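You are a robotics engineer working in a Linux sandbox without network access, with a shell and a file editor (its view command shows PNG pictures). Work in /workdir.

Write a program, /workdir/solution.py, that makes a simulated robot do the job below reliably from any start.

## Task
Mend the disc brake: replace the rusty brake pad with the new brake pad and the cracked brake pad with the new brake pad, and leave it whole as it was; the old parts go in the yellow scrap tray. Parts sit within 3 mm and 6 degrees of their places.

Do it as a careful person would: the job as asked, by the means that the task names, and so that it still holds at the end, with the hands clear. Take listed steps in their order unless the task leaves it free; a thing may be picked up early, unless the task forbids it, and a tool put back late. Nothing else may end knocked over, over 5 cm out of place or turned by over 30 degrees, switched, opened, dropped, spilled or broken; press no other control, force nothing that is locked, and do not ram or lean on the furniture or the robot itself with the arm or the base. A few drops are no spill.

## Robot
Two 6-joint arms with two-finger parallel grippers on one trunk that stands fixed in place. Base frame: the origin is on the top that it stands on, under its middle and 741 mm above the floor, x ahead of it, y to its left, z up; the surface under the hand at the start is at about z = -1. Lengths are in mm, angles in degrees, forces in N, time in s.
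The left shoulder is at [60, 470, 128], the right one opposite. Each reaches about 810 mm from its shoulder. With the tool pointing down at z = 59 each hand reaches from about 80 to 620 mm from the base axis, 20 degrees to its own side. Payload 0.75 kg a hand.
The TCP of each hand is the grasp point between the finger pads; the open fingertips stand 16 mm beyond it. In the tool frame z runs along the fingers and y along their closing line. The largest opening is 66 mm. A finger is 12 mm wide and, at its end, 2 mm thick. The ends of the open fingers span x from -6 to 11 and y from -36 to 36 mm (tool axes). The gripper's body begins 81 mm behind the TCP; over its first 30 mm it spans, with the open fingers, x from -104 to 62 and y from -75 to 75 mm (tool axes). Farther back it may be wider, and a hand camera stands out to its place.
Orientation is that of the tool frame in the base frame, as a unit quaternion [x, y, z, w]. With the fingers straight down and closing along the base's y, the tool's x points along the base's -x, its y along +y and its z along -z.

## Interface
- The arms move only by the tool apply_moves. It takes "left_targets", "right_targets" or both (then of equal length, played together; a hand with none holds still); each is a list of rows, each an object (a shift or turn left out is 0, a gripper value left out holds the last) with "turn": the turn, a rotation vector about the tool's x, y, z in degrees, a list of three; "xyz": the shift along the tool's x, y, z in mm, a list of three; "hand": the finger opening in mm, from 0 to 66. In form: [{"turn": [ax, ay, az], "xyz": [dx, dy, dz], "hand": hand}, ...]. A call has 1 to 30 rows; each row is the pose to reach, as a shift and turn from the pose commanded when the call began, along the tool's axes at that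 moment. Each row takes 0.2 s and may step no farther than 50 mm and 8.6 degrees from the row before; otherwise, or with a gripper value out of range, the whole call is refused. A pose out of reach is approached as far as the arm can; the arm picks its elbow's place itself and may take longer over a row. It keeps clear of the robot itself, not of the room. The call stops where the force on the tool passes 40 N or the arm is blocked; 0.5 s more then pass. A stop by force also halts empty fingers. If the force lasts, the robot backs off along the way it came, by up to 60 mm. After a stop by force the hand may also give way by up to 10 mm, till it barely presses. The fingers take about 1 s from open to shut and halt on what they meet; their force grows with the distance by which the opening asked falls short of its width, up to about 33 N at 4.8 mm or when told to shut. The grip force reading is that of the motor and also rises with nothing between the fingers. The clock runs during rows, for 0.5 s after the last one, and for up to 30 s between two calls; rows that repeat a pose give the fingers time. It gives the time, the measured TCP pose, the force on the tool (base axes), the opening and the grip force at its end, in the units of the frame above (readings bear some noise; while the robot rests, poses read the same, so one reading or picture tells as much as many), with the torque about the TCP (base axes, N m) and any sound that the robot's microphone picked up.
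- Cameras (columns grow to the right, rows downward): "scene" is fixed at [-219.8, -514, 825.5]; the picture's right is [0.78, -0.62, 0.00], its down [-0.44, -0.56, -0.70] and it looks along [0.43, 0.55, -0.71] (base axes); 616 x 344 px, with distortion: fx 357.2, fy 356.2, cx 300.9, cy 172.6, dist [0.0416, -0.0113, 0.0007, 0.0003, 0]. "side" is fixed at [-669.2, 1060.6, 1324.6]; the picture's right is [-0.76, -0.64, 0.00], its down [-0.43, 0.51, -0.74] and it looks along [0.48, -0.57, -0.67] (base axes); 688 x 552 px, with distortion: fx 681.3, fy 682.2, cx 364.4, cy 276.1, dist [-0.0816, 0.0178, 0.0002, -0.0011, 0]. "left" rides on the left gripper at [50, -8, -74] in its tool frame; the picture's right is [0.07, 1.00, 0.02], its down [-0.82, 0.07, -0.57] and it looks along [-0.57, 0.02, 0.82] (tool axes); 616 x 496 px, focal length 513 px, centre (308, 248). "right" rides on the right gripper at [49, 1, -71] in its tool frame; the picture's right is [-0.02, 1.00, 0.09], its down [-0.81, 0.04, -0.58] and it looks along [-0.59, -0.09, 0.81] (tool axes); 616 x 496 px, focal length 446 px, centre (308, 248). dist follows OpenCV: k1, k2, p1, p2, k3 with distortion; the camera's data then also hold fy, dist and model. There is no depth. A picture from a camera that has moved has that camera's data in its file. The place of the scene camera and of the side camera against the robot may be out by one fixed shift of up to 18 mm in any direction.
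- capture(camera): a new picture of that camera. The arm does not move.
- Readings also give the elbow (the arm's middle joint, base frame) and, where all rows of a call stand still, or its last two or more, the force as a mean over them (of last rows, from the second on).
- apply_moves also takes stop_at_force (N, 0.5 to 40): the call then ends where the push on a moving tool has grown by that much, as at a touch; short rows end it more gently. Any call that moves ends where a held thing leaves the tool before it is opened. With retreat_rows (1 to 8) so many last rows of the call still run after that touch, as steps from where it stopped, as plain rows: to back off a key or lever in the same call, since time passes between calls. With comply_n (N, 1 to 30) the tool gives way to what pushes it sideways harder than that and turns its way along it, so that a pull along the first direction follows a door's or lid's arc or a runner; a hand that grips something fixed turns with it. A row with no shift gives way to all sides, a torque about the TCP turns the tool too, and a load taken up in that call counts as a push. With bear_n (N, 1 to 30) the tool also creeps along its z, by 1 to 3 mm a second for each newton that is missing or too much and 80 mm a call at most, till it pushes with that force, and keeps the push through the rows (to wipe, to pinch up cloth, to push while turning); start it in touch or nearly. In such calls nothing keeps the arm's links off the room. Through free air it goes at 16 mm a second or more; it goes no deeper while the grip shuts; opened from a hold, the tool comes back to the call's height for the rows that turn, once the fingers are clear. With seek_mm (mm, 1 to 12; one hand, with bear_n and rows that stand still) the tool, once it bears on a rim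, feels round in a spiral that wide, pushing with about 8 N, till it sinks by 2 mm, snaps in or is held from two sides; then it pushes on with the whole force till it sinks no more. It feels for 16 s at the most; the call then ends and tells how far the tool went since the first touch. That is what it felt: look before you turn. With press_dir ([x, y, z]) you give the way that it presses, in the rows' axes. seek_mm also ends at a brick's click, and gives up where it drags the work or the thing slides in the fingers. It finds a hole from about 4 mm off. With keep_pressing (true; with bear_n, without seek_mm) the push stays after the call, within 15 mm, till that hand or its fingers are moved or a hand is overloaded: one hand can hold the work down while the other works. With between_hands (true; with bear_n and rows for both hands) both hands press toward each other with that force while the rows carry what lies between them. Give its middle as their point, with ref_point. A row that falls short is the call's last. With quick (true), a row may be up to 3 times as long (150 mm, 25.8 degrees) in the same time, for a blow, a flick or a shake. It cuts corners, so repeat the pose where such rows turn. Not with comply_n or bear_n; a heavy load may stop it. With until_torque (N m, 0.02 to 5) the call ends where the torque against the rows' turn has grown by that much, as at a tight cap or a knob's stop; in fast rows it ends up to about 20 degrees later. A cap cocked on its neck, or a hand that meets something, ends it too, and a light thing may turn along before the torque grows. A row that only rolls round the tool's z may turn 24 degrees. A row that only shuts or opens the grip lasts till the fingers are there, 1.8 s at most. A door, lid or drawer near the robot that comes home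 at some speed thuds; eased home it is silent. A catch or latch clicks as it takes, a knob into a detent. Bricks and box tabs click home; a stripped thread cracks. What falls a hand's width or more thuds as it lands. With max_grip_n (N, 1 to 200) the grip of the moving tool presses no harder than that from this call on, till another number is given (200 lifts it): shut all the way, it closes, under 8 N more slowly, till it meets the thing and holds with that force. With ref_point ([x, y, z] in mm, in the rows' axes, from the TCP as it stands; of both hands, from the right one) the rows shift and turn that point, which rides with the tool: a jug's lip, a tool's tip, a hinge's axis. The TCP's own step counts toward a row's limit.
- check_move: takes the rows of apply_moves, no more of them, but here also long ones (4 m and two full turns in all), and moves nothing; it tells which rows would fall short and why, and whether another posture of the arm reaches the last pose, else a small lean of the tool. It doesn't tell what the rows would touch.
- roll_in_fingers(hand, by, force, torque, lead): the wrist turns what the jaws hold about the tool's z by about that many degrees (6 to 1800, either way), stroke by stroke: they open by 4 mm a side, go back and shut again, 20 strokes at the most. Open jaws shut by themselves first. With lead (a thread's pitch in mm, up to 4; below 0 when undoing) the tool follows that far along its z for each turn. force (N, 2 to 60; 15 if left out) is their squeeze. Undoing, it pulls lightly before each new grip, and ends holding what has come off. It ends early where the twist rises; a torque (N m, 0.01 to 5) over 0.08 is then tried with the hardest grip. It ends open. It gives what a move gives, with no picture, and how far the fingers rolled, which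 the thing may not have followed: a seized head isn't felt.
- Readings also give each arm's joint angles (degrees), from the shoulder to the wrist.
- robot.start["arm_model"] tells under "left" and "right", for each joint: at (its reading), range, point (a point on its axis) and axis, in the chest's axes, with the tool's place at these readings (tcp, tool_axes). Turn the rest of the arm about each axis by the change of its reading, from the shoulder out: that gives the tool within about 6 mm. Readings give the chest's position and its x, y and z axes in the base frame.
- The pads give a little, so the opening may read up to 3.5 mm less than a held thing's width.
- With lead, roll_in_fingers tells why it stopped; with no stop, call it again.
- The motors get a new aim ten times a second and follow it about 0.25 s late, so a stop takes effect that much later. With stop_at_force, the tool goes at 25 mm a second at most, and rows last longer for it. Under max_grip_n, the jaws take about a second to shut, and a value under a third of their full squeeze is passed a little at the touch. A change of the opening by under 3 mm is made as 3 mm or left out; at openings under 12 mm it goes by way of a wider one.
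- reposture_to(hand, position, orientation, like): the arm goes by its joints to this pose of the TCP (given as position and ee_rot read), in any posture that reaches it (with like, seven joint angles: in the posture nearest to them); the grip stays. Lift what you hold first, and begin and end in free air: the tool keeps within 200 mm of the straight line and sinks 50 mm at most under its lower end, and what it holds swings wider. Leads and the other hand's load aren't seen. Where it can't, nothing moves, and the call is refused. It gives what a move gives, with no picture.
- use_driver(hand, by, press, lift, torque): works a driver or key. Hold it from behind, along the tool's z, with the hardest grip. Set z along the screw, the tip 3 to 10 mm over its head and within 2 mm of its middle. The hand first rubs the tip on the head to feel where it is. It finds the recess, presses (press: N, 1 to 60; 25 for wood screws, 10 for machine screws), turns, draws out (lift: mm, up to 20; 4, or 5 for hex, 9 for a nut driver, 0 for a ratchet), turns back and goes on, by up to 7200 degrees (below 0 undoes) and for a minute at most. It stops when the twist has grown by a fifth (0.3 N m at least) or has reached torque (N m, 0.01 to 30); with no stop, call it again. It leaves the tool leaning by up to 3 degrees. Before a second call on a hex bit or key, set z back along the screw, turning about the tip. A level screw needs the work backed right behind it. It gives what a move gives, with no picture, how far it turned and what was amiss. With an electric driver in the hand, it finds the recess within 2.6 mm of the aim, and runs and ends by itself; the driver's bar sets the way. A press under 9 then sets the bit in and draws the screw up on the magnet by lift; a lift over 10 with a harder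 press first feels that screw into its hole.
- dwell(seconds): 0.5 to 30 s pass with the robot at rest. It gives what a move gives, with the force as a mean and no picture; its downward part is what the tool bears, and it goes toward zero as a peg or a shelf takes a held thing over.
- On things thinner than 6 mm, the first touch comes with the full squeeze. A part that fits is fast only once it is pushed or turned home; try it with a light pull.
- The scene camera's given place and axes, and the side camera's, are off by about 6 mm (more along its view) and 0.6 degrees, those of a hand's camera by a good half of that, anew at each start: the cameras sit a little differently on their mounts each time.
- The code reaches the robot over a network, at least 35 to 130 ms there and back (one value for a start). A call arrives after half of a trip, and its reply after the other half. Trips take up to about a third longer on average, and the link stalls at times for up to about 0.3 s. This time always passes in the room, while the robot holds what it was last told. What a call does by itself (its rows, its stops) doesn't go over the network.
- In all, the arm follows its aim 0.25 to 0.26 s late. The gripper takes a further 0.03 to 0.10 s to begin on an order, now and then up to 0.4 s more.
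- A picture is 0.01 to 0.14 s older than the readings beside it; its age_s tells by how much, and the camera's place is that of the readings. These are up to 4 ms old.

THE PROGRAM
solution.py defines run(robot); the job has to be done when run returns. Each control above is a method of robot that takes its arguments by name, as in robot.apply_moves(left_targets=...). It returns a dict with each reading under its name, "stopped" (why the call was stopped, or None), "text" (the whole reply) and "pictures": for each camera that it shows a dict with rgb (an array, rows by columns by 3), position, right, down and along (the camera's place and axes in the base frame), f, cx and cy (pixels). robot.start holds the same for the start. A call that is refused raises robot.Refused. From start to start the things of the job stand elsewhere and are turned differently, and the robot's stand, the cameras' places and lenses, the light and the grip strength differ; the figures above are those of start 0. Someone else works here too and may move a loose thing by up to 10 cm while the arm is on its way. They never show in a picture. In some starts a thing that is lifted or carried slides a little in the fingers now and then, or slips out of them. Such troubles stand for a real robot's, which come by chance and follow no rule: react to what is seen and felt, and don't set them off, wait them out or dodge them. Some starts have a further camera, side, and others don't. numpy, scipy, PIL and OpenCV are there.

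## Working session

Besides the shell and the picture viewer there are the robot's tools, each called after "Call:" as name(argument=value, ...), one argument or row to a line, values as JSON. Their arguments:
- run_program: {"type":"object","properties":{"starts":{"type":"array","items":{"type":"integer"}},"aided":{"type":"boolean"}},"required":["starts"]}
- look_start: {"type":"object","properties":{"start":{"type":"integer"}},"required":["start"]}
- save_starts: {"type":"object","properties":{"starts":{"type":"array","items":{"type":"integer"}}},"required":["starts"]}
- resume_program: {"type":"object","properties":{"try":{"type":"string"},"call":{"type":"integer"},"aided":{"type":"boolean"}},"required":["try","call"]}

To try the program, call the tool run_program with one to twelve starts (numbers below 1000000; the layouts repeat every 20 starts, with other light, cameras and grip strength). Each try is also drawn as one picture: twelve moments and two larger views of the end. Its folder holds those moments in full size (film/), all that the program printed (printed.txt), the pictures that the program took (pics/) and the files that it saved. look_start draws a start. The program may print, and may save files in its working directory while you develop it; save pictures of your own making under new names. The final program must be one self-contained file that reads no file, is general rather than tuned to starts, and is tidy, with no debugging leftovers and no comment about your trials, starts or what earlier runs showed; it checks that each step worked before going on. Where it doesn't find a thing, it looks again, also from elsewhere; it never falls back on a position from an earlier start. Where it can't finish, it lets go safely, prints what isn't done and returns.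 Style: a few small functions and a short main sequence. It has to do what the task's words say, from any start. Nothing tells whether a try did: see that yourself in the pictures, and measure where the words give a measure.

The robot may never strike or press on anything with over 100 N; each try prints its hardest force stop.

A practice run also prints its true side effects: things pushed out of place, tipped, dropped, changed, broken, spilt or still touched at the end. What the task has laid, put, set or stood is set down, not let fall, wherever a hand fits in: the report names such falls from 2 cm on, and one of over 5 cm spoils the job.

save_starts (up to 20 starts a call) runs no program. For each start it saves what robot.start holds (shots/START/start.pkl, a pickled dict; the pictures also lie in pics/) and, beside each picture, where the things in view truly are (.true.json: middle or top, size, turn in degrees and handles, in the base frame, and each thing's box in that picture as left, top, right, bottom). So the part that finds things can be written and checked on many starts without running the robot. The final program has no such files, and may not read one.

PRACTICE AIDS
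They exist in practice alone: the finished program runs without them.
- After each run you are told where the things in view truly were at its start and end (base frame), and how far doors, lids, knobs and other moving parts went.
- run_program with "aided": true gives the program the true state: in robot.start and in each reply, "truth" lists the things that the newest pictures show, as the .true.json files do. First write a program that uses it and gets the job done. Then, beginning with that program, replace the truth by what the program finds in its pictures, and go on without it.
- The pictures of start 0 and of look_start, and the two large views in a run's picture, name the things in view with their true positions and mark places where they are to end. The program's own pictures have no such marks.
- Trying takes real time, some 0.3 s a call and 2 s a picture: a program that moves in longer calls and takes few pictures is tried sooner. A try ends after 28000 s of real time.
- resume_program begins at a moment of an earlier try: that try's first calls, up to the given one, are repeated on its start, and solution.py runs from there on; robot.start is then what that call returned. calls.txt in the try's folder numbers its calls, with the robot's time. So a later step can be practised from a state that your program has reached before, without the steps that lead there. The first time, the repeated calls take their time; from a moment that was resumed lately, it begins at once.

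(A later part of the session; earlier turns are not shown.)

View /workdir/pics/m0.png

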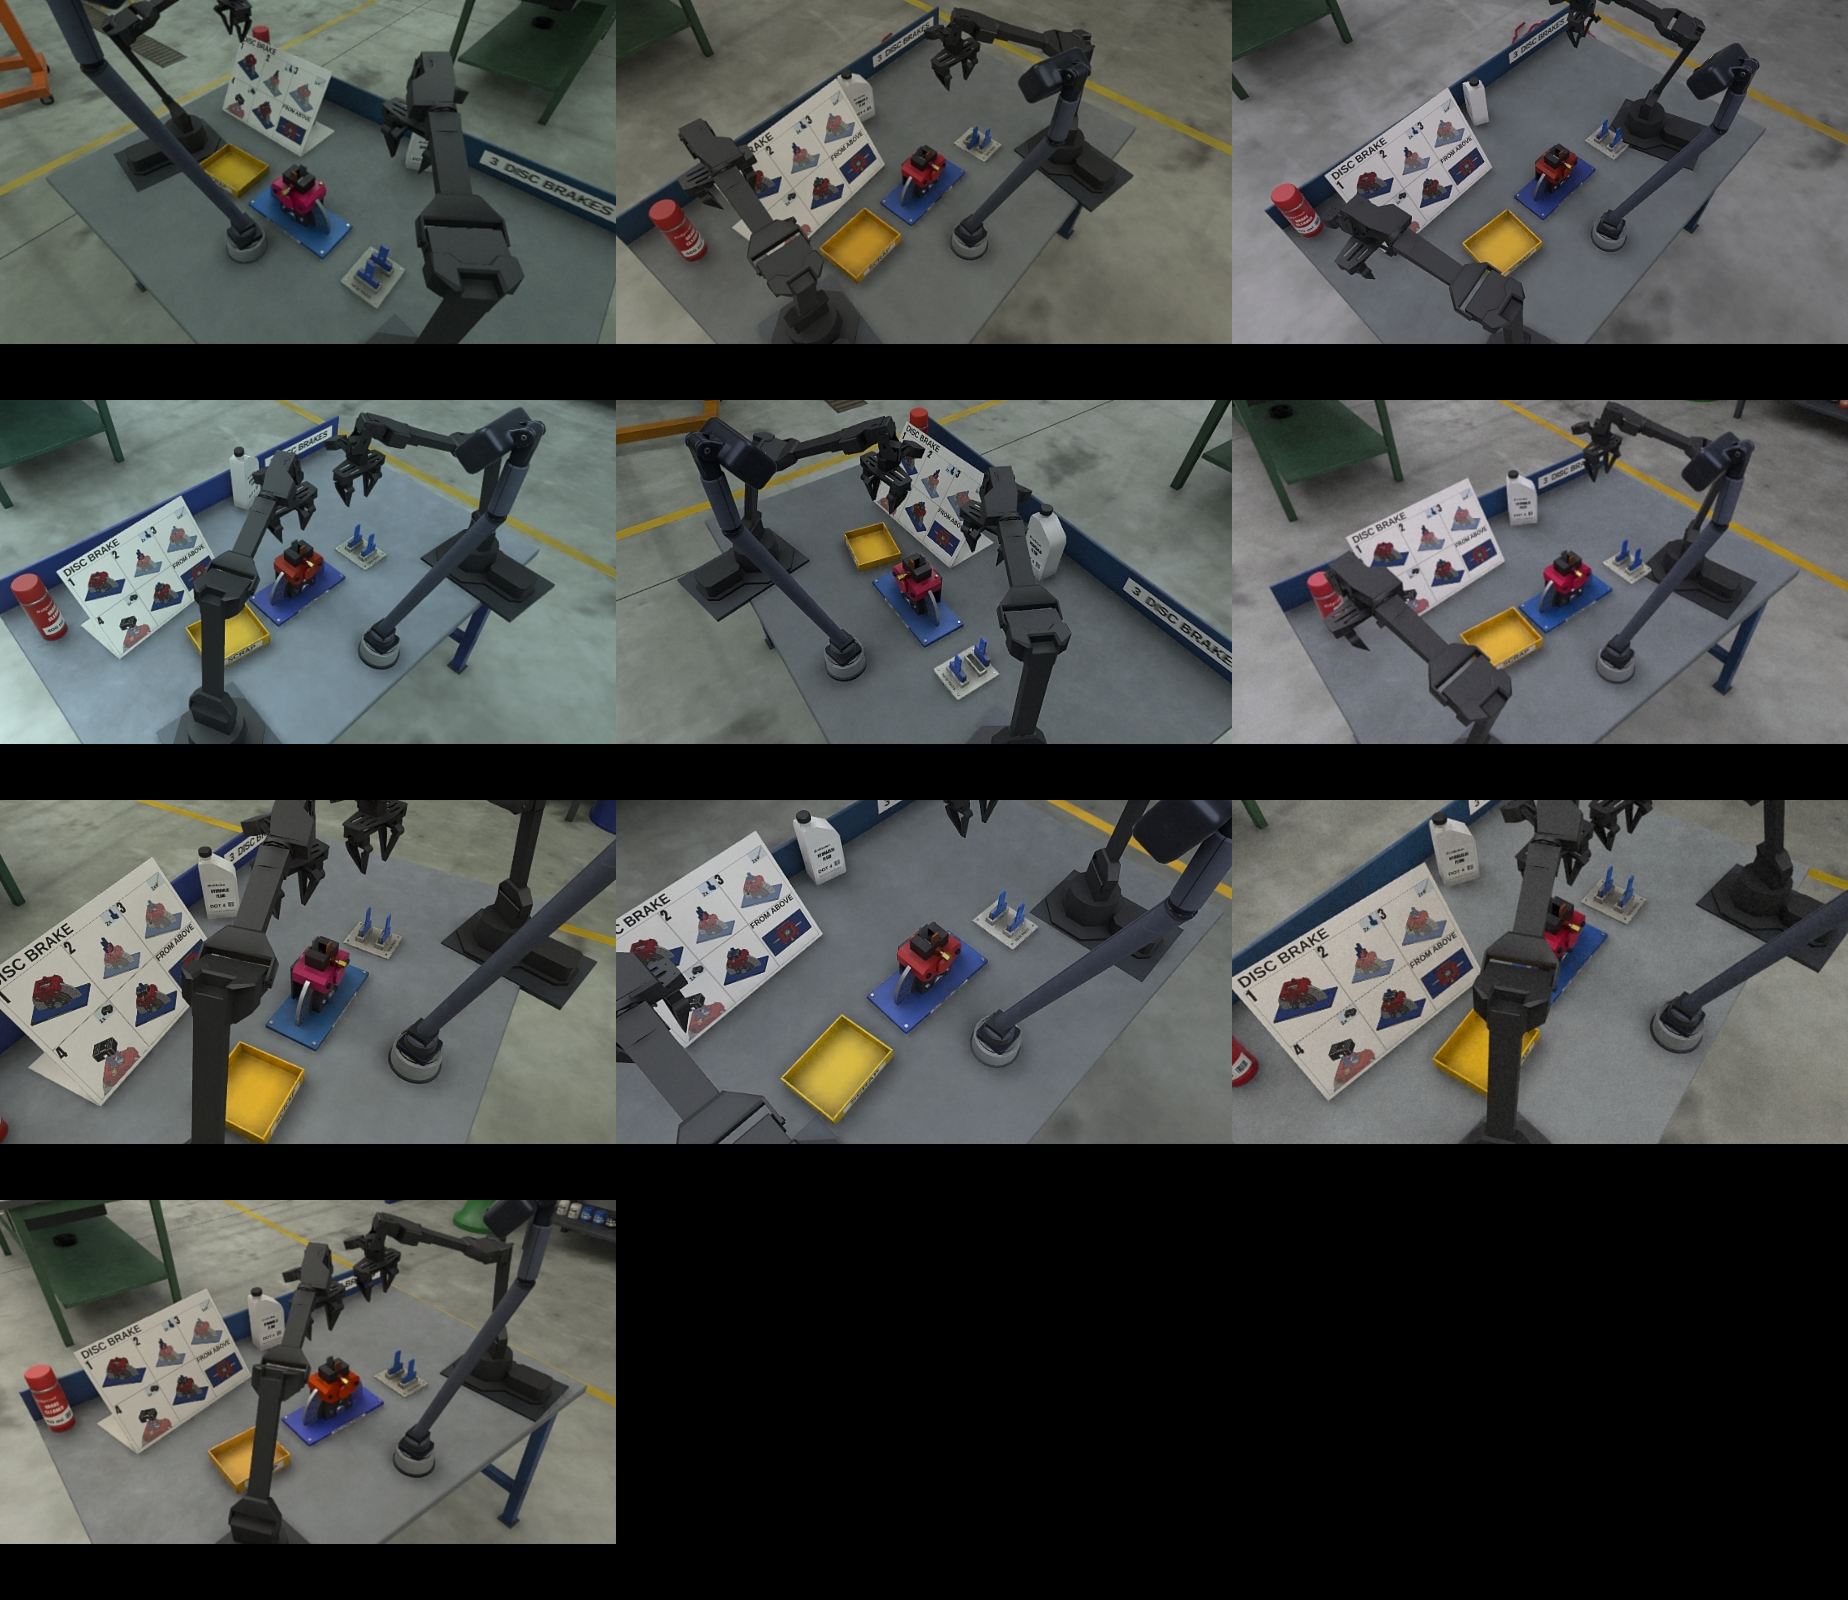

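View /workdir/pics/m1.png

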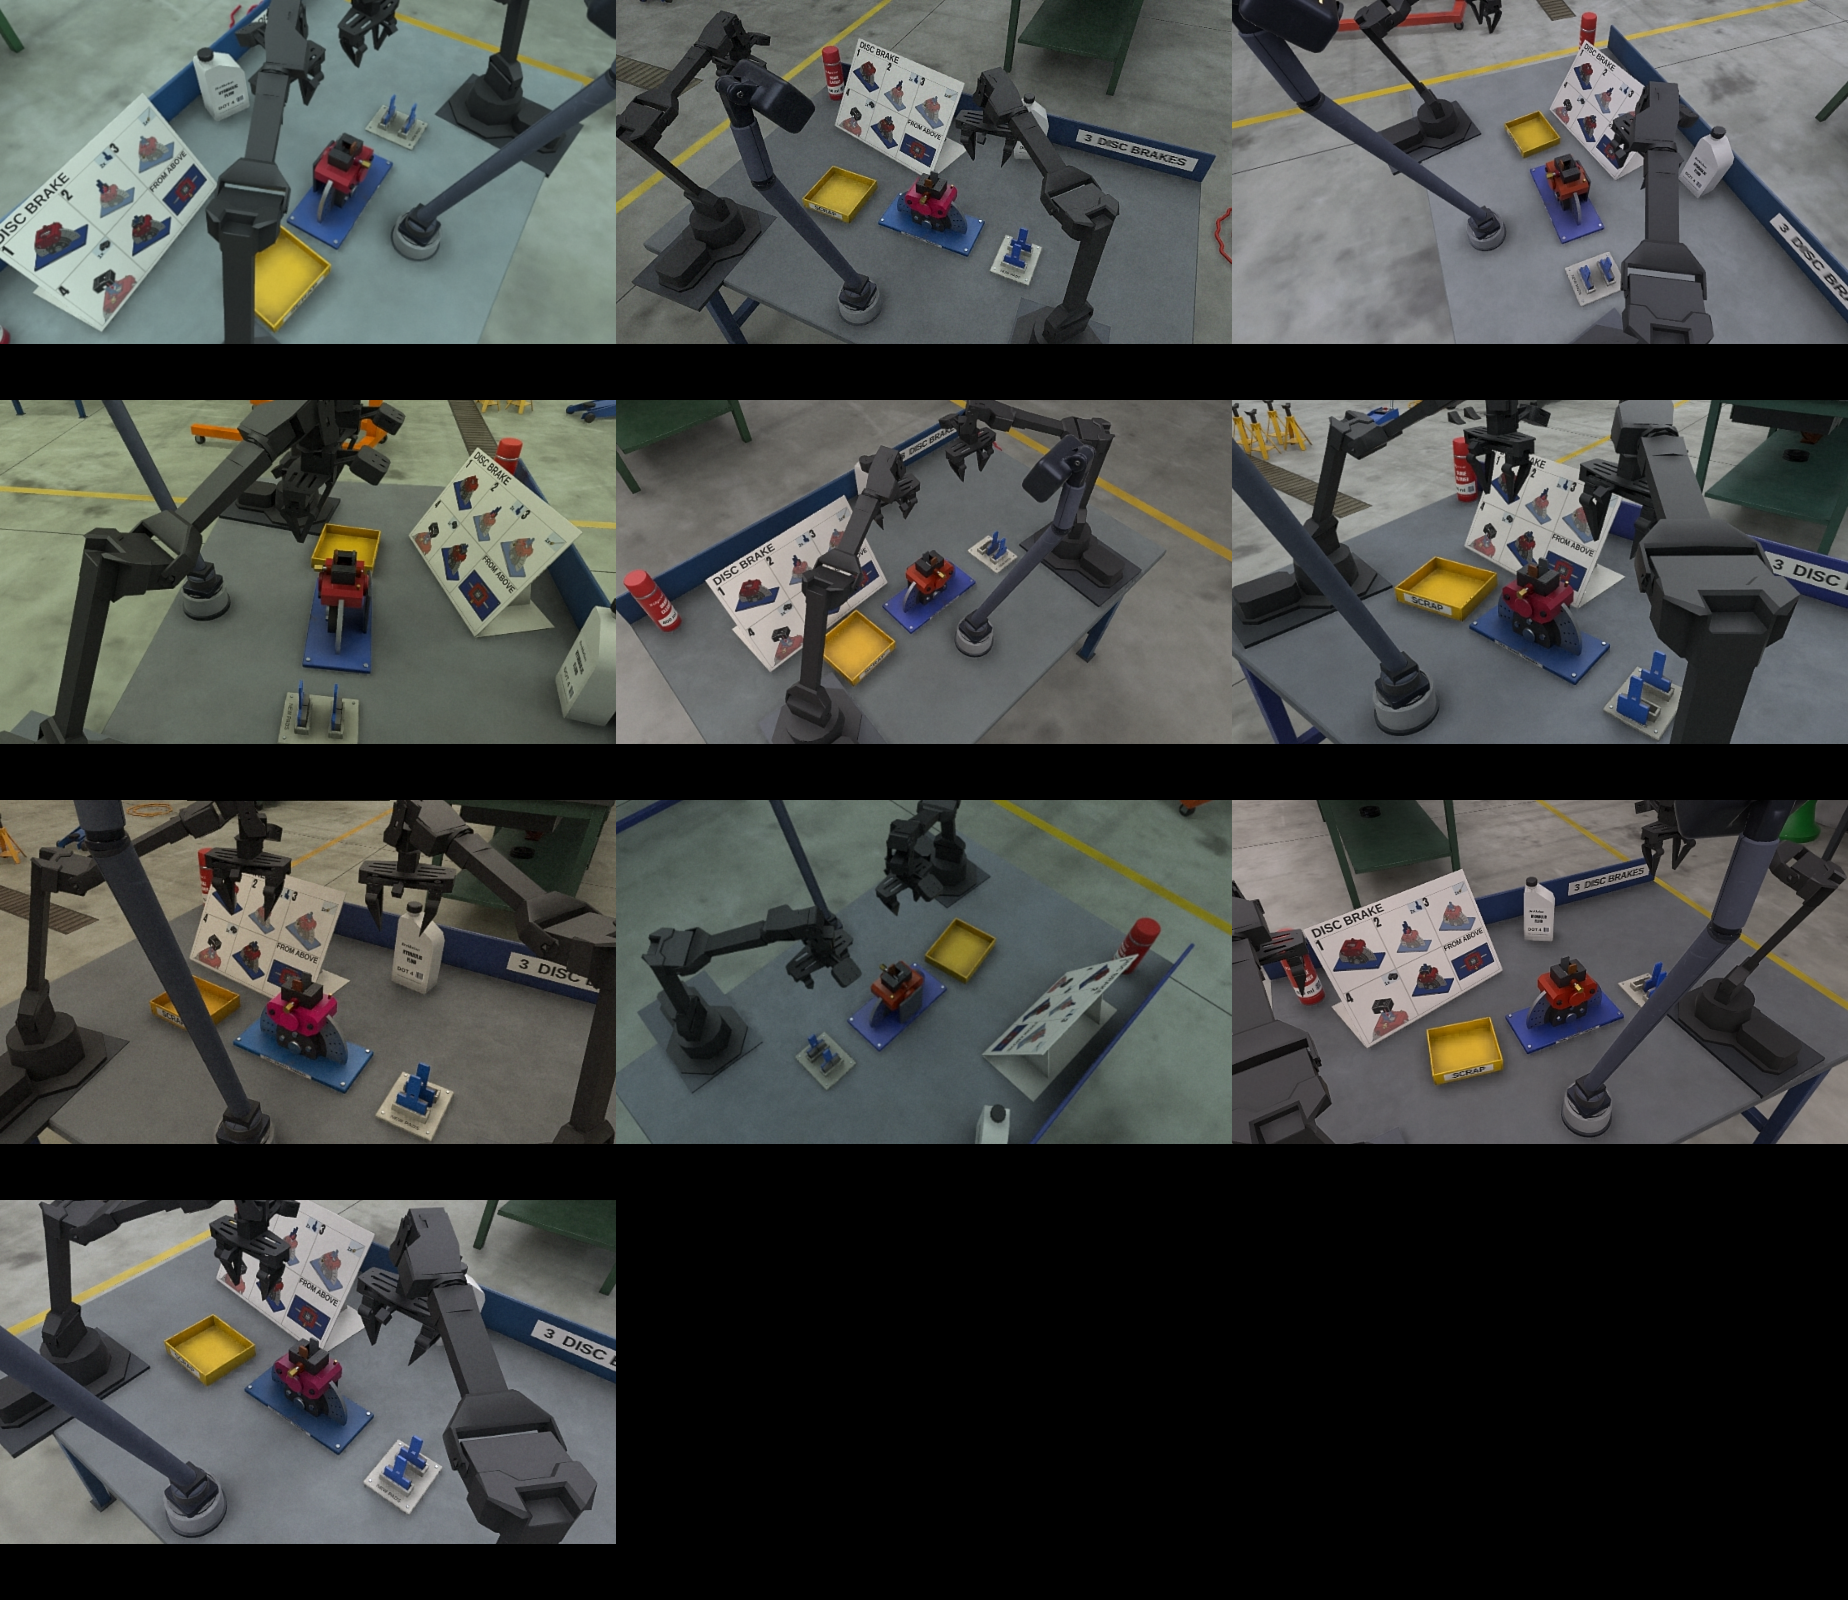

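```bash
cd /workdir; python3 -c "
import json,pickle,glob
for s in range(20):
    T={}
    for f in glob.glob(f'shots/{s}/pics/*.true.json'):
        for t in json.load(open(f))['things']:
            T[(t['name'],tuple(t.get('centre',t.get('top'))))]=t
    d=pickle.load(open(f'shots/{s}/start.pkl','rb'))
    print('==',s,d['left_position'],d['right_position'])
    for (n,c),t in sorted(T.items()):
        if n=='yellow scrap tray':continue
        print('  ',n[:12],[int(x) for x in c],[int(x) for x in t['size']],int(t['yaw']),end=';')
    print()
"; python3 -c "import cv2,scipy,numpy;print(cv2.__version__,scipy.__version__,numpy.__version__)"; python3 -c "import matplotlib"
```

```text
== 0 [299.9, 470.5, 323.3] [277.9, -219.7, 315.9]
   brake cleane [506, 663, 108] [66, 66, 218] -51;   cracked brak [180, -7, 142] [54, 14, 95] 101;   hydraulic fl [611, -87, 103] [102, 59, 207] -53;   leaflet [378, 395, 126] [402, 184, 254] -80;   new brake pa [168, -274, 54] [54, 14, 95] -79;   new brake pa [224, -263, 54] [54, 14, 95] -79;   pad cover [167, -9, 151] [71, 47, 33] -79;   pad pin [157, -11, 144] [14, 16, 98] -79;   rusty brake  [155, -11, 142] [54, 14, 95] -79;   scrap tray [112, 254, 16] [177, 139, 34] -76;
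== 1 [300.1, 470.4, 323.6] [296.7, -192.7, 304.0]
   brake cleane [475, 614, 99] [68, 68, 212] -56;   cracked brak [249, -24, 131] [52, 13, 92] 100;   hydraulic fl [637, -55, 98] [93, 62, 211] -91;   leaflet [437, 257, 135] [452, 207, 285] -76;   new brake pa [237, -290, 46] [52, 13, 92] -80;   new brake pa [268, -265, 46] [52, 13, 92] -85;   pad cover [237, -26, 140] [68, 45, 31] -80;   pad pin [227, -28, 133] [14, 16, 94] -80;   rusty brake  [225, -28, 131] [52, 13, 92] -80;   scrap tray [187, 246, 11] [179, 144, 36] -79;
== 2 [396.5, 468.0, 301.1] [330.4, -458.4, 307.0]
   cracked brak [243, -103, 133] [52, 13, 92] 75;   hydraulic fl [628, -245, 94] [93, 55, 200] -39;   leaflet [600, 133, 133] [439, 201, 278] -103;   new brake pa [118, -339, 47] [52, 13, 92] -105;   new brake pa [172, -353, 47] [52, 13, 92] -105;   pad cover [231, -100, 142] [69, 46, 32] -105;   pad pin [221, -97, 135] [14, 16, 95] -105;   rusty brake  [220, -97, 133] [52, 13, 92] -105;   scrap tray [270, 185, 10] [179, 159, 33] -110;
== 3 [267.5, 110.5, 308.2] [260.0, -126.5, 308.4]
   cracked brak [325, 28, 135] [54, 14, 96] 94;   new brake pa [281, -236, 46] [54, 14, 96] -86;   new brake pa [339, -232, 46] [54, 14, 96] -86;   pad cover [313, 27, 145] [71, 47, 33] -86;   pad pin [302, 26, 138] [14, 16, 98] -86;   rusty brake  [300, 26, 135] [54, 14, 96] -86;   scrap tray [292, 294, 9] [181, 152, 37] -94;
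== 4 [267.9, 109.3, 308.8] [303.6, -181.4, 309.4]
   cracked brak [286, -2, 135] [54, 14, 96] 77;   hydraulic fl [639, -171, 100] [100, 58, 219] -108;   leaflet [572, 208, 121] [413, 189, 261] -99;   new brake pa [167, -241, 46] [54, 14, 96] -103;   new brake pa [249, -254, 46] [54, 14, 96] -111;   pad cover [274, 1, 145] [71, 47, 33] -103;   pad pin [263, 4, 138] [14, 16, 98] -103;   rusty brake  [261, 4, 135] [54, 14, 96] -103;   scrap tray [339, 255, 8] [158, 138, 34] -114;
== 5 [299.8, 471.3, 323.2] [343.3, -359.0, 316.2]
   cracked brak [278, -111, 141] [54, 14, 96] 81;   hydraulic fl [660, -329, 101] [102, 58, 210] -129;   new brake pa [176, -358, 52] [54, 14, 96] -99;   new brake pa [233, -368, 52] [54, 14, 96] -99;   pad cover [265, -109, 151] [72, 47, 33] -99;   pad pin [255, -108, 144] [14, 16, 99] -99;   rusty brake  [253, -107, 141] [54, 14, 96] -99;   scrap tray [294, 150, 14] [182, 152, 35] -103;
== 6 [273.1, 94.6, 308.7] [258.6, -128.6, 308.8]
   cracked brak [270, 19, 136] [52, 13, 93] 104;   leaflet [532, 343, 134] [436, 200, 275] -72;   new brake pa [275, -248, 50] [52, 13, 93] -76;   new brake pa [330, -235, 50] [52, 13, 93] -76;   pad cover [259, 16, 145] [69, 46, 32] -76;   pad pin [248, 13, 139] [14, 16, 96] -76;   rusty brake  [247, 13, 136] [52, 13, 93] -76;   scrap tray [181, 295, 14] [162, 153, 35] -72;
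== 7 [300.3, 468.7, 323.4] [279.1, -218.4, 317.1]
   brake cleane [674, 579, 99] [68, 68, 200] -115;   cracked brak [232, -27, 142] [54, 14, 95] 88;   leaflet [589, 263, 127] [404, 185, 255] -87;   new brake pa [160, -284, 54] [54, 14, 95] -92;   new brake pa [218, -286, 54] [54, 14, 95] -92;   pad cover [220, -26, 152] [71, 47, 33] -92;   pad pin [209, -26, 145] [14, 16, 98] -92;   rusty brake  [207, -26, 142] [54, 14, 95] -92;   scrap tray [205, 268, 16] [183, 144, 33] -84;
== 8 [270.5, 102.8, 318.5] [273.8, -89.0, 318.3]
   cracked brak [335, 36, 144] [56, 14, 99] 97;   leaflet [507, 387, 126] [415, 190, 262] -91;   new brake pa [304, -230, 52] [56, 14, 99] -83;   new brake pa [364, -223, 52] [56, 14, 99] -83;   pad cover [322, 34, 154] [74, 49, 34] -83;   pad pin [311, 33, 147] [15, 17, 102] -83;   rusty brake  [309, 33, 144] [56, 14, 99] -83;   scrap tray [261, 312, 13] [170, 152, 35] -79;
== 9 [280.9, 69.6, 312.7] [302.5, -182.4, 313.4]
   cracked brak [298, 9, 139] [55, 14, 97] 83;   new brake pa [206, -242, 49] [55, 14, 97] -97;   new brake pa [264, -249, 49] [55, 14, 97] -97;   pad cover [285, 10, 149] [72, 48, 33] -97;   pad pin [274, 12, 142] [14, 17, 100] -97;   rusty brake  [273, 12, 139] [55, 14, 97] -97;   scrap tray [309, 304, 11] [162, 147, 36] -97;
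== 10 [273.9, 94.3, 317.9] [259.5, -126.9, 318.4]
   cracked brak [216, 8, 145] [55, 14, 96] 98;   hydraulic fl [623, -17, 102] [104, 62, 206] -105;   leaflet [493, 394, 123] [392, 180, 247] -77;   new brake pa [191, -258, 55] [55, 14, 96] -82;   new brake pa [249, -250, 55] [55, 14, 96] -82;   pad cover [203, 6, 154] [72, 48, 33] -82;   pad pin [192, 4, 147] [14, 17, 99] -82;   rusty brake  [191, 4, 145] [55, 14, 96] -82;   scrap tray [172, 268, 16] [173, 147, 33] -91;
== 11 [300.3, 468.6, 323.8] [287.5, -206.3, 316.0]
   cracked brak [322, -66, 142] [54, 14, 95] 87;   new brake pa [246, -322, 54] [54, 14, 95] -93;   new brake pa [304, -326, 54] [54, 14, 95] -93;   pad cover [309, -65, 152] [71, 47, 33] -93;   pad pin [298, -65, 145] [14, 16, 98] -93;   rusty brake  [297, -65, 142] [54, 14, 95] -93;   scrap tray [308, 229, 16] [161, 161, 34] -93;
== 12 [300.2, 470.6, 323.3] [284.9, -209.2, 311.8]
   cracked brak [268, -33, 138] [54, 14, 96] 77;   hydraulic fl [635, -224, 109] [89, 62, 230] -96;   new brake pa [148, -272, 49] [54, 14, 96] -103;   new brake pa [205, -285, 49] [54, 14, 96] -103;   pad cover [256, -30, 147] [71, 47, 33] -103;   pad pin [245, -27, 140] [14, 16, 98] -103;   rusty brake  [244, -27, 138] [54, 14, 96] -103;   scrap tray [314, 250, 10] [159, 144, 33] -96;
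== 13 [265.9, 114.3, 309.1] [278.5, -74.6, 308.2]
   cracked brak [324, 47, 135] [54, 14, 96] 101;   leaflet [580, 307, 117] [401, 184, 253] -62;   new brake pa [315, -220, 46] [54, 14, 96] -79;   new brake pa [372, -209, 46] [54, 14, 96] -79;   pad cover [312, 44, 145] [72, 47, 33] -79;   pad pin [301, 42, 138] [14, 16, 99] -79;   rusty brake  [299, 42, 135] [54, 14, 96] -79;   scrap tray [259, 305, 7] [172, 157, 32] -86;
== 14 [280.1, 70.0, 300.9] [280.1, -217.4, 302.2]
   cracked brak [213, -4, 129] [52, 13, 92] 93;   hydraulic fl [653, -120, 92] [97, 58, 204] -67;   leaflet [394, 287, 124] [423, 194, 267] -84;   new brake pa [168, -267, 44] [52, 13, 92] -87;   new brake pa [203, -270, 44] [52, 13, 92] -85;   pad cover [201, -5, 138] [69, 46, 32] -87;   pad pin [191, -6, 132] [14, 16, 95] -87;   rusty brake  [189, -6, 129] [52, 13, 92] -87;   scrap tray [189, 274, 7] [159, 159, 34] -82;
== 15 [282.4, 64.5, 310.7] [291.6, -201.3, 307.3]
   cracked brak [311, -15, 134] [53, 14, 94] 100;   leaflet [519, 205, 123] [415, 190, 262] -87;   new brake pa [274, -280, 47] [53, 14, 94] -76;   new brake pa [352, -272, 47] [53, 14, 94] -80;   pad cover [299, -17, 144] [70, 47, 32] -80;   pad pin [288, -19, 137] [14, 16, 97] -80;   rusty brake  [287, -19, 134] [53, 14, 94] -80;   scrap tray [255, 251, 11] [184, 160, 37] -68;
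== 16 [270.2, 102.9, 312.1] [305.9, -177.4, 312.7]
   cracked brak [284, -3, 139] [53, 14, 93] 79;   hydraulic fl [618, -181, 105] [100, 56, 214] -111;   leaflet [543, 201, 129] [414, 190, 262] -108;   new brake pa [173, -246, 53] [53, 14, 93] -101;   new brake pa [209, -256, 53] [53, 14, 93] -101;   pad cover [272, -1, 149] [70, 46, 32] -101;   pad pin [261, 1, 142] [14, 16, 96] -101;   rusty brake  [260, 1, 139] [53, 14, 93] -101;   scrap tray [319, 286, 16] [157, 139, 36] -104;
== 17 [270.6, 103.0, 313.9] [301.1, -186.1, 315.1]
   cracked brak [348, -5, 141] [54, 14, 96] 93;   new brake pa [302, -268, 51] [54, 14, 96] -87;   new brake pa [360, -264, 51] [54, 14, 96] -87;   pad cover [335, -6, 150] [72, 48, 33] -87;   pad pin [324, -6, 143] [14, 17, 99] -87;   rusty brake  [322, -6, 141] [54, 14, 96] -87;   scrap tray [326, 263, 13] [181, 149, 35] -77;
== 18 [299.7, 469.9, 323.5] [291.1, -397.8, 352.4]
   brake cleane [679, 451, 100] [63, 63, 217] -85;   cracked brak [275, -118, 140] [56, 14, 99] 86;   new brake pa [195, -373, 49] [56, 14, 99] -94;   new brake pa [230, -392, 49] [56, 14, 99] -96;   pad cover [262, -118, 150] [74, 49, 34] -94;   pad pin [251, -117, 143] [15, 17, 102] -94;   rusty brake  [249, -117, 140] [56, 14, 99] -94;   scrap tray [283, 164, 10] [163, 146, 37] -104;
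== 19 [272.4, 98.0, 304.6] [299.6, -188.3, 305.6]
   cracked brak [337, 2, 132] [52, 13, 93] 90;   leaflet [588, 281, 132] [442, 203, 279] -98;   new brake pa [277, -258, 46] [52, 13, 93] -90;   new brake pa [333, -258, 46] [52, 13, 93] -90;   pad cover [325, 2, 141] [69, 46, 32] -90;   pad pin [314, 2, 134] [14, 16, 96] -90;   rusty brake  [312, 2, 132] [52, 13, 93] -90;   scrap tray [295, 290, 10] [166, 150, 37] -95;
4.12.0 1.16.1 2.3.5Traceback (most recent call last):
  File "<string>", line 1, in <module>
    import matplotlib
ModuleNotFoundError: No module named 'matplotlib'
```

```bash
mkdir -p /workdir/dev; cd /workdir; cat > dev/base0.py <<'EOF'
import numpy as np, pickle, cv2
from scipy.spatial.transform import Rotation as Rot
np.set_printoptions(precision=2, suppress=True, linewidth=160)
DOWN = np.diag([-1., 1., -1.])
def rz(a): return Rot.from_euler('z', a, degrees=True).as_matrix()
def ry(a): return Rot.from_euler('y', a, degrees=True).as_matrix()
def rx(a): return Rot.from_euler('x', a, degrees=True).as_matrix()
def rv(R): return Rot.from_matrix(R).as_rotvec(degrees=True)
class Arm:
    def __init__(s, robot, side):
        s.robot, s.side = robot, side
        s.take(robot.start)
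        s.cp, s.cR = s.p.copy(), s.R.copy()
    def take(s, r):
        s.r = r
        s.p = np.array(r[s.side + '_position']); s.R = Rot.from_quat(r[s.side + '_ee_rot']).as_matrix()
        s.F = np.array(r[s.side + '_force']); s.w = r[s.side + '_grip_width']
    def go(s, p=None, R=None, hand=None, step=35, hold=0, **kw):
        p = s.cp if p is None else np.array(p, float); R = s.cR if R is None else R
        d = s.cR.T @ (p - s.cp); t = rv(s.cR.T @ R)
        n = int(max(1, np.ceil(np.linalg.norm(d) / step), np.ceil(np.linalg.norm(t) / 7.5)))
        rows = [dict(xyz=list(d * k / n), turn=list(t * k / n)) for k in list(range(1, n + 1)) + [n] * hold]
        if hand is not None:
            for r in rows: r['hand'] = hand
        r = s.robot.apply_moves(**{s.side + '_targets': rows}, **kw)
        s.take(r); s.cp, s.cR = p, R
        print(s.side, 'go', p, 'err', s.p - p, rv(s.R @ R.T), 'F', s.F, 'w', s.w, r['stopped'], r[s.side+'_joint angles'], list(r.get('pictures',{})))
        return r
EOF
cat dev/base0.py > solution.py; cat >> solution.py <<'EOF'
def run(robot):
    print(robot.start.keys())
    T = {t['name']: t for t in robot.start['truth']}
    print(robot.start['truth'])
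    L, R = Arm(robot, 'left'), Arm(robot, 'right')
    c = np.array(T['pad cover']['centre']); yaw = T['pad cover']['yaw'] + 90
    B = rz(yaw)
    lf = np.array(T['leaflet']['centre']); LB = rz(T['leaflet']['yaw'] + 90)
    r = L.go(lf + LB @ [-200, 0, 170], LB @ ry(-25) @ DOWN); print(r['text']); print(r.keys())
    r = robot.capture(camera='left'); print(r['text'], r.keys())
    for dy, dz in [(110, 50), (0, 50), (-110, 50), (-110, -30), (0, -30), (110, -30)]:
        L.go(lf + LB @ [-110 + dz * .6, dy, 60 + dz], LB @ ry(-25) @ DOWN); robot.capture(camera='left')
    L.go([280, 400, 330], DOWN)
    for a, tilt, off in [(0, 0, [-30, 0, 90]), (0, 30, [20, 0, 90]), (45, 0, [-40, 0, 80]), (90, 0, [-40, 0, 70]), (90, -30, [-90, 0, 30]), (90, 30, [20, 0, 90]), (135, 0, [-40, 0, 70]), (180, 0, [-40, 0, 70])]:
        R.go(c + B @ rz(a) @ off, B @ rz(a) @ ry(tilt) @ DOWN); robot.capture(camera='right')
    n = np.mean([t['centre'] for t in robot.start['truth'] if t['name'] == 'new brake pad'], 0)
    R.go(n + [0, 0, 220], B @ rz(90) @ DOWN)
    for a, tilt, off in [(180, 0, [-50, 0, 90]), (90, 0, [-40, 0, 90]), (0, 0, [-50, 0, 90])]:
        R.go(n + B @ rz(a) @ off, B @ rz(a) @ ry(tilt) @ DOWN); robot.capture(camera='right')
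    R.go(n + [0, 0, 220], hand=20, hold=4); robot.capture(camera='right')
    R.go(hand=0, hold=4); robot.capture(camera='right')
EOF
```

```text
(no output)
```

Call:
run_program(
  starts=[19],
  aided=true,
)

```text
start 19: the program ran to its end; ended at 46 s after 42 calls; force stops 1, the hardest at 54 N; side effects: none; picture: runs/002_start19/film.png
truly, at the start (base frame, mm): new brake pad middle [277.0, -258.0, 46.0], turned -90.0 degrees; new brake pad middle [333.0, -258.0, 46.0], turned -90.0 degrees; pad pin middle [314.0, 2.0, 134.0], turned -90.0 degrees; pad cover middle [325.0, 2.0, 141.0], turned -90.0 degrees; rusty brake pad middle [312.0, 2.0, 132.0], turned -90.0 degrees; cracked brake pad middle [337.0, 2.0, 132.0], turned 90.0 degrees; yellow scrap tray top [295.0, 290.0, -4.0], turned -95.0 degrees; scrap tray middle [295.0, 290.0, 10.0], turned -95.0 degrees; leaflet middle [588.0, 281.0, 132.0], turned -98.0 degrees
truly, at the end (base frame, mm): new brake pad middle [281.0, -251.0, 50.0], turned -89.0 degrees; new brake pad middle [333.0, -258.0, 46.0], turned -90.0 degrees; pad pin middle [314.0, 2.0, 134.0], turned -90.0 degrees; pad cover middle [325.0, 2.0, 141.0], turned -90.0 degrees; rusty brake pad middle [312.0, 2.0, 132.0], turned -90.0 degrees; cracked brake pad middle [337.0, 2.0, 132.0], turned 90.0 degrees; yellow scrap tray top [295.0, 290.0, -4.0], turned -95.0 degrees; scrap tray middle [295.0, 290.0, 10.0], turned -95.0 degrees; leaflet middle [588.0, 281.0, 132.0], turned -98.0 degrees
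8] w 66.0 None [8.3, -1.2, 0.0, 108.8, 0.7, 48.3, 0.3] []
left go [280. 400. 330.] err [ 1.2  3.  -6.4] [-0.57  0.8   0.11] F [-0.2  0.4 -2.3] w 66.0 None [16.2, -21.0, 0.0, 92.8, 0.8, 108.8, 16.5] []
right go [295.   2. 231.] err [-0.1 -4.9  0.2] [-0.46  0.11  0.  ] F [-2.7 -3.3 -0.6] w 66.0 None [63.4, 47.3, 0.0, 14.2, -0.1, 119.0, 63.2] []
right go [345.   2. 231.] err [-51.1  -4.2   1. ] [ -0.16 -29.66   0.28] F [-0.6 -2.  -0.3] w 66.0 None [63.4, 47.8, 0.0, 13.0, 0.3, 119.5, 63.2] []
right go [296.72 -26.28 221.  ] err [-38.02  -3.22 -28.9 ] [ -0.69 -29.51  -0.76] F [1.6 5.8 1. ] w 66.0 None [77.2, 19.4, 0.0, 75.5, -29.2, 80.4, 36.7] []
right go [325. -38. 211.] err [-39.5  -2.6 -15.5] [ -0.98 -29.51   0.08] F [ 0.9  5.2 -0.7] w 66.0 None [73.6, 18.6, 0.0, 76.0, -29.1, 78.9, -12.4] []
right go [325. -88. 171.] err [-18.1  -3.6  -4.1] [ -0.93 -29.45   0.08] F [ 1.2  4.3 -0.5] w 66.0 None [60.1, -2.6, 0.0, 114.4, -15.3, 29.3, -27.4] []
right go [325.  22. 231.] err [-40.8 -24.6 -17.8] [  9.96 -29.71   2.35] F [-1.5 -6.4 -1.5] w 66.0 None [76.2, 50.9, 0.0, 18.6, -37.8, 119.5, -24.7] []
right go [353.28 -26.28 211.  ] err [-33.28 -17.52 -14.4 ] [  8.97 -29.58   1.99] F [3.  5.4 1.6] w 66.0 None [67.6, 13.8, 0.0, 83.4, -25.8, 64.2, -62.0] []
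right go [365.   2. 211.] err [-37.  -23.9  -0.8] [  9.51 -29.45   2.2 ] F [-3.  -6.1 -2.2] w 66.0 None [67.6, 17.9, 0.0, 74.7, -24.7, 67.7, -109.2] []
right go [ 305. -258.  266.] err [-34.  -24.1 -75.8] [ 10.09 -29.63   3.36] F [1.6 3.  2.3] w 66.0 None [53.1, -31.4, 0.0, 131.9, -20.3, 54.2, -32.0] []
right go [ 355. -258.  136.] err [ 19.5  -3.8 -35.2] [ 10.21 -28.89   2.32] F [-2.8 -1.7 -0.5] w 66.0 None [38.2, -6.5, 0.0, 128.8, -18.2, 29.5, -130.7] []
right go [ 305. -298.  136.] err [ 33.   -0.2 -64.9] [ 10.26 -29.29   2.95] F [ 3.1  1.5 -0.2] w 66.0 None [36.7, -12.0, 0.0, 141.7, -22.7, 21.8, -37.2] []
right go [ 255. -258.  136.] err [ 57.9 -48.8 -80.9] [ -2.82 -29.98  33.39] F [-2.4 -2.8  4.4] w 65.6 stopped in row 10 (right hand): the force on the tool passed its limit at 54 N (the readings are from after the stop); the commanded pose is now the measured one [42.5, -12.6, 0.0, 145.7, -36.2, 25.4, 38.3] []
right go [ 305. -258.  266.] err [-20.1 -36.  -82.1] [ -3.52 -28.78  33.24] F [ 0.6 -0.6 -2.7] w 19.6 None [50.7, -27.8, 0.0, 129.7, -21.7, 57.6, 25.1] []
right go [ 305. -258.  266.] err [-20.3 -35.8 -80.7] [ -3.29 -29.16  33.51] F [ 1.1  1.7 -2.4] w 0.0 None [50.7, -28.1, 0.0, 129.7, -21.7, 57.5, 24.8] []
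```

```bash
cd /workdir; ls runs/002_start19 runs/002_start19/pics; cut -c1-400 runs/002_start19/printed.txt | head -70; cut -c1-300 runs/002_start19/calls.txt | head -30
```

```text
runs/002_start19:
calls.txt
film
film.png
pics
printed.txt
solution.py

runs/002_start19/pics:
000_left.json
000_left.png
000_right.json
000_right.png
000_scene.json
000_scene.png
000_side.json
000_side.png
002_left.json
002_left.png
004_left.json
004_left.png
007_left.json
007_left.png
009_left.json
009_left.png
011_left.json
011_left.png
013_left.json
013_left.png
016_left.json
016_left.png
019_right.json
019_right.png
022_right.json
022_right.png
024_right.json
024_right.png
026_right.json
026_right.png
029_right.json
029_right.png
031_right.json
031_right.png
033_right.json
033_right.png
036_right.json
036_right.png
040_right.json
040_right.png
042_right.json
042_right.png
045_right.json
045_right.png
047_right.json
047_right.png
049_right.json
049_right.png
dict_keys(['stopped', 'text', 'time_s', 'left_position', 'left_ee_rot', 'left_force', 'left_wrist_torque', 'left_grip_width', 'left_grip_force', 'left_joint angles', 'left_elbow', 'right_position', 'right_ee_rot', 'right_force', 'right_wrist_torque', 'right_grip_width', 'right_grip_force', 'right_joint angles', 'right_elbow', 'chest position', 'chest axes', 'truth', 'pictures', 'arm_model'])
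[{'name': 'new brake pad', 'centre': [277.0, -258.0, 46.0], 'size': [52.0, 13.0, 93.0], 'yaw': -90.0, 'tilt': 0, 'foot_top_z': [-1.0, 92.0]}, {'name': 'new brake pad', 'centre': [333.0, -258.0, 46.0], 'size': [52.0, 13.0, 93.0], 'yaw': -90.0, 'tilt': 0, 'foot_top_z': [-1.0, 92.0]}, {'name': 'pad pin', 'centre': [314.0, 2.0, 134.0], 'size': [14.0, 16.0, 96.0], 'yaw': -90.0, 'tilt': 90, 'foot_top_z'
left go [389.95 308.83 302.  ] err [-0.15 -0.63 -1.5 ] [-0.27  0.6   0.41] F [ 3.  -2.8  2.3] w 66.0 None [31.1, -12.4, 0.0, 93.1, -9.5, 76.8, 23.9] []
time_s: 2.0
left_position: [389.8, 308.2, 300.5]
left_ee_rot: [0.064, 0.975, -0.017, 0.211]
left_force: [3.0, -2.8, 2.3]
left_wrist_torque: [-0.01, 0.02, 0.07]
left_grip_width: 66.0
left_grip_force: 0.1
left_joint angles: [31.1, -12.4, 0.0, 93.1, -9.5, 76.8, 23.9]
left_elbow: [55.1, 472.9, 434.0]
right_position: [299.5, -188.8, 305.6]
right_ee_rot: [-0.001, 1.0, -0.009, -0.006]
right_force: [-0.8, -1.3, -2.1]
right_wrist_torque: [0.07, -0.02, 0.01]
right_grip_width: 66.0
right_grip_force: 0.1
right_joint angles: [49.7, 5.0, 0.0, 68.9, -0.1, 107.4, 49.4]
right_elbow: [115.1, -405.0, 421.9]
left joints allow a turn about the tool's z of: [190.0, -150.0]
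chest position: [-0.1, 0.0, 127.9]
chest axes: [[1.0, 0.0, 0.0], [0.0, 1.0, 0.0], [0.0, 0.0, 1.0]]
dict_keys(['stopped', 'text', 'time_s', 'left_position', 'left_ee_rot', 'left_force', 'left_wrist_torque', 'left_grip_width', 'left_grip_force', 'left_joint angles', 'left_elbow', 'right_position', 'right_ee_rot', 'right_force', 'right_wrist_torque', 'right_grip_width', 'right_grip_force', 'right_joint angles', 'right_elbow', "left joints allow a turn about the tool's z of", 'chest position', 'che
taken dict_keys(['stopped', 'text', 'taken', 'truth', 'pictures'])
left go [524.09 401.06 242.  ] err [-4.59 -0.46 -5.9 ] [-0.58  0.98  0.34] F [-4.7  0.7 -2.2] w 66.0 None [8.4, 4.5, 0.0, 86.2, 0.4, 65.2, 0.8] []
left go [508.78 292.13 242.  ] err [-3.68  2.47 -4.1 ] [-0.39  0.72 -0.09] F [-3.8  2.6 -2.5] w 66.0 None [24.0, 7.6, 0.0, 81.9, -6.5, 67.1, 17.4] []
left go [493.47 183.2  242.  ] err [-1.87  2.2  -1.8 ] [-0.14  0.7  -0.15] F [-6.5  3.2 -3. ] w 66.0 None [37.9, 17.0, 0.0, 68.3, -12.2, 73.6, 31.1] []
left go [445.94 189.88 162.  ] err [ 2.56  0.52 -5.8 ] [0.26 1.03 0.29] F [ 5.4 -4.7 -0.2] w 66.0 None [41.1, 11.4, 0.0, 92.5, -15.5, 56.8, 39.6] []
left go [461.25 298.81 162.  ] err [ 0.85 -1.41 -5.5 ] [-0.34  0.85  0.28] F [ 4.  -2.7 -0.2] w 66.0 None [26.5, 2.3, 0.0, 104.5, -9.4, 50.4, 23.3] []
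left go [476.55 407.74 162.  ] err [-0.55 -0.64 -6.  ] [-0.67  0.99  0.2 ] F [ 5.6 -1.1  0.8] w 66.0 None [8.3, -1.2, 0.0, 108.8, 0.7, 48.3, 0.3] []
left go [280. 400. 330.] err [ 1.2  3.  -6.4] [-0.57  0.8   0.11] F [-0.2  0.4 -2.3] w 66.0 None [16.2, -21.0, 0.0, 92.8, 0.8, 108.8, 16.5] []
right go [295.   2. 231.] err [-0.1 -4.9  0.2] [-0.46  0.11  0.  ] F [-2.7 -3.3 -0.6] w 66.0 None [63.4, 47.3, 0.0, 14.2, -0.1, 119.0, 63.2] []
right go [345.   2. 231.] err [-51.1  -4.2   1. ] [ -0.16 -29.66   0.28] F [-0.6 -2.  -0.3] w 66.0 None [63.4, 47.8, 0.0, 13.0, 0.3, 119.5, 63.2] []
right go [296.72 -26.28 221.  ] err [-38.02  -3.22 -28.9 ] [ -0.69 -29.51  -0.76] F [1.6 5.8 1. ] w 66.0 None [77.2, 19.4, 0.0, 75.5, -29.2, 80.4, 36.7] []
right go [325. -38. 211.] err [-39.5  -2.6 -15.5] [ -0.98 -29.51   0.08] F [ 0.9  5.2 -0.7] w 66.0 None [73.6, 18.6, 0.0, 76.0, -29.1, 78.9, -12.4] []
right go [325. -88. 171.] err [-18.1  -3.6  -4.1] [ -0.93 -29.45   0.08] F [ 1.2  4.3 -0.5] w 66.0 None [60.1, -2.6, 0.0, 114.4, -15.3, 29.3, -27.4] []
right go [325.  22. 231.] err [-40.8 -24.6 -17.8] [  9.96 -29.71   2.35] F [-1.5 -6.4 -1.5] w 66.0 None [76.2, 50.9, 0.0, 18.6, -37.8, 119.5, -24.7] []
right go [353.28 -26.28 211.  ] err [-33.28 -17.52 -14.4 ] [  8.97 -29.58   1.99] F [3.  5.4 1.6] w 66.0 None [67.6, 13.8, 0.0, 83.4, -25.8, 64.2, -62.0] []
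right go [365.   2. 211.] err [-37.  -23.9  -0.8] [  9.51 -29.45   2.2 ] F [-3.  -6.1 -2.2] w 66.0 None [67.6, 17.9, 0.0, 74.7, -24.7, 67.7, -109.2] []
right go [ 305. -258.  266.] err [-34.  -24.1 -75.8] [ 10.09 -29.63   3.36] F [1.6 3.  2.3] w 66.0 None [53.1, -31.4, 0.0, 131.9, -20.3, 54.2, -32.0] []
right go [ 355. -258.  136.] err [ 19.5  -3.8 -35.2] [ 10.21 -28.89   2.32] F [-2.8 -1.7 -0.5] w 66.0 None [38.2, -6.5, 0.0, 128.8, -18.2, 29.5, -130.7] []
right go [ 305. -298.  136.] err [ 33.   -0.2 -64.9] [ 10.26 -29.29   2.95] F [ 3.1  1.5 -0.2] w 66.0 None [36.7, -12.0, 0.0, 141.7, -22.7, 21.8, -37.2] []
right go [ 255. -258.  136.] err [ 57.9 -48.8 -80.9] [ -2.82 -29.98  33.39] F [-2.4 -2.8  4.4] w 65.6 stopped in row 10 (right hand): the force on the tool passed its limit at 54 N (the readings are from after the stop); the commanded pose is now the measured one [42.5, -12.6, 0.0, 145.7, -36.2, 25.4, 38.3] []
right go [ 305. -258.  266.] err [-20.1 -36.  -82.1] [ -3.52 -28.78  33.24] F [ 0.6 -0.6 -2.7] w 19.6 None [50.7, -27.8, 0.0, 129.7, -21.7, 57.6, 25.1] []
right go [ 305. -258.  266.] err [-20.3 -35.8 -80.7] [ -3.29 -29.16  33.51] F [ 1.1  1.7 -2.4] w 0.0 None [50.7, -28.1, 0.0, 129.7, -21.7, 57.5, 24.8] []
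1 2.0 s apply_moves
2 2.1 s capture
3 3.8 s apply_moves
4 3.9 s capture
5 5.4 s apply_moves
6 5.5 s capture
7 6.9 s apply_moves
8 7.1 s capture
9 8.3 s apply_moves
10 8.4 s capture
11 9.9 s apply_moves
12 10.0 s capture
13 11.4 s apply_moves
14 11.6 s capture
15 13.8 s apply_moves
16 15.7 s apply_moves
17 15.8 s capture
18 16.6 s apply_moves
19 16.7 s capture
20 19.0 s apply_moves
21 19.1 s capture
22 20.9 s apply_moves
23 21.1 s capture
24 22.5 s apply_moves
25 22.6 s capture
26 25.0 s apply_moves
27 25.1 s capture
28 27.4 s apply_moves
29 27.5 s capture
30 29.5 s apply_moves
```

View /workdir/runs/002_start19/film.png

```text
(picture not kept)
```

```bash
cd /workdir; cat > dev/mont.py <<'EOF'
import sys
from PIL import Image, ImageDraw
def mont(files,out,cols=3,rot=False,scale=1.0):
    ims=[Image.open(f).convert('RGB') for f in files]
    if rot: ims=[i.rotate(180) for i in ims]
    ims=[i.resize((int(i.width*scale),int(i.height*scale)),Image.LANCZOS) for i in ims]
    w=max(i.width for i in ims);h=max(i.height for i in ims)
    W=Image.new('RGB',(w*cols,h*((len(ims)+cols-1)//cols)))
    for k,i in enumerate(ims):
        ImageDraw.Draw(i).text((3,3),files[k].replace('runs/','').replace('pics/','')[-30:],fill=(255,255,0))
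        W.paste(i,((k%cols)*w,(k//cols)*h))
    W.save(out)
if __name__=='__main__':
    mont(sys.argv[5:],sys.argv[1],int(sys.argv[2]),sys.argv[3]=='1',float(sys.argv[4]))
EOF
P=runs/002_start19/pics; python3 dev/mont.py pics/a.png 3 1 1 $P/00{4,7,9}_left.png $P/0{16,13,11}_left.png;  python3 dev/mont.py pics/b.png 3 1 1 $P/0{19,24,26,29,31,33,36,40,42}_right.png
```

```text
(no output)
```

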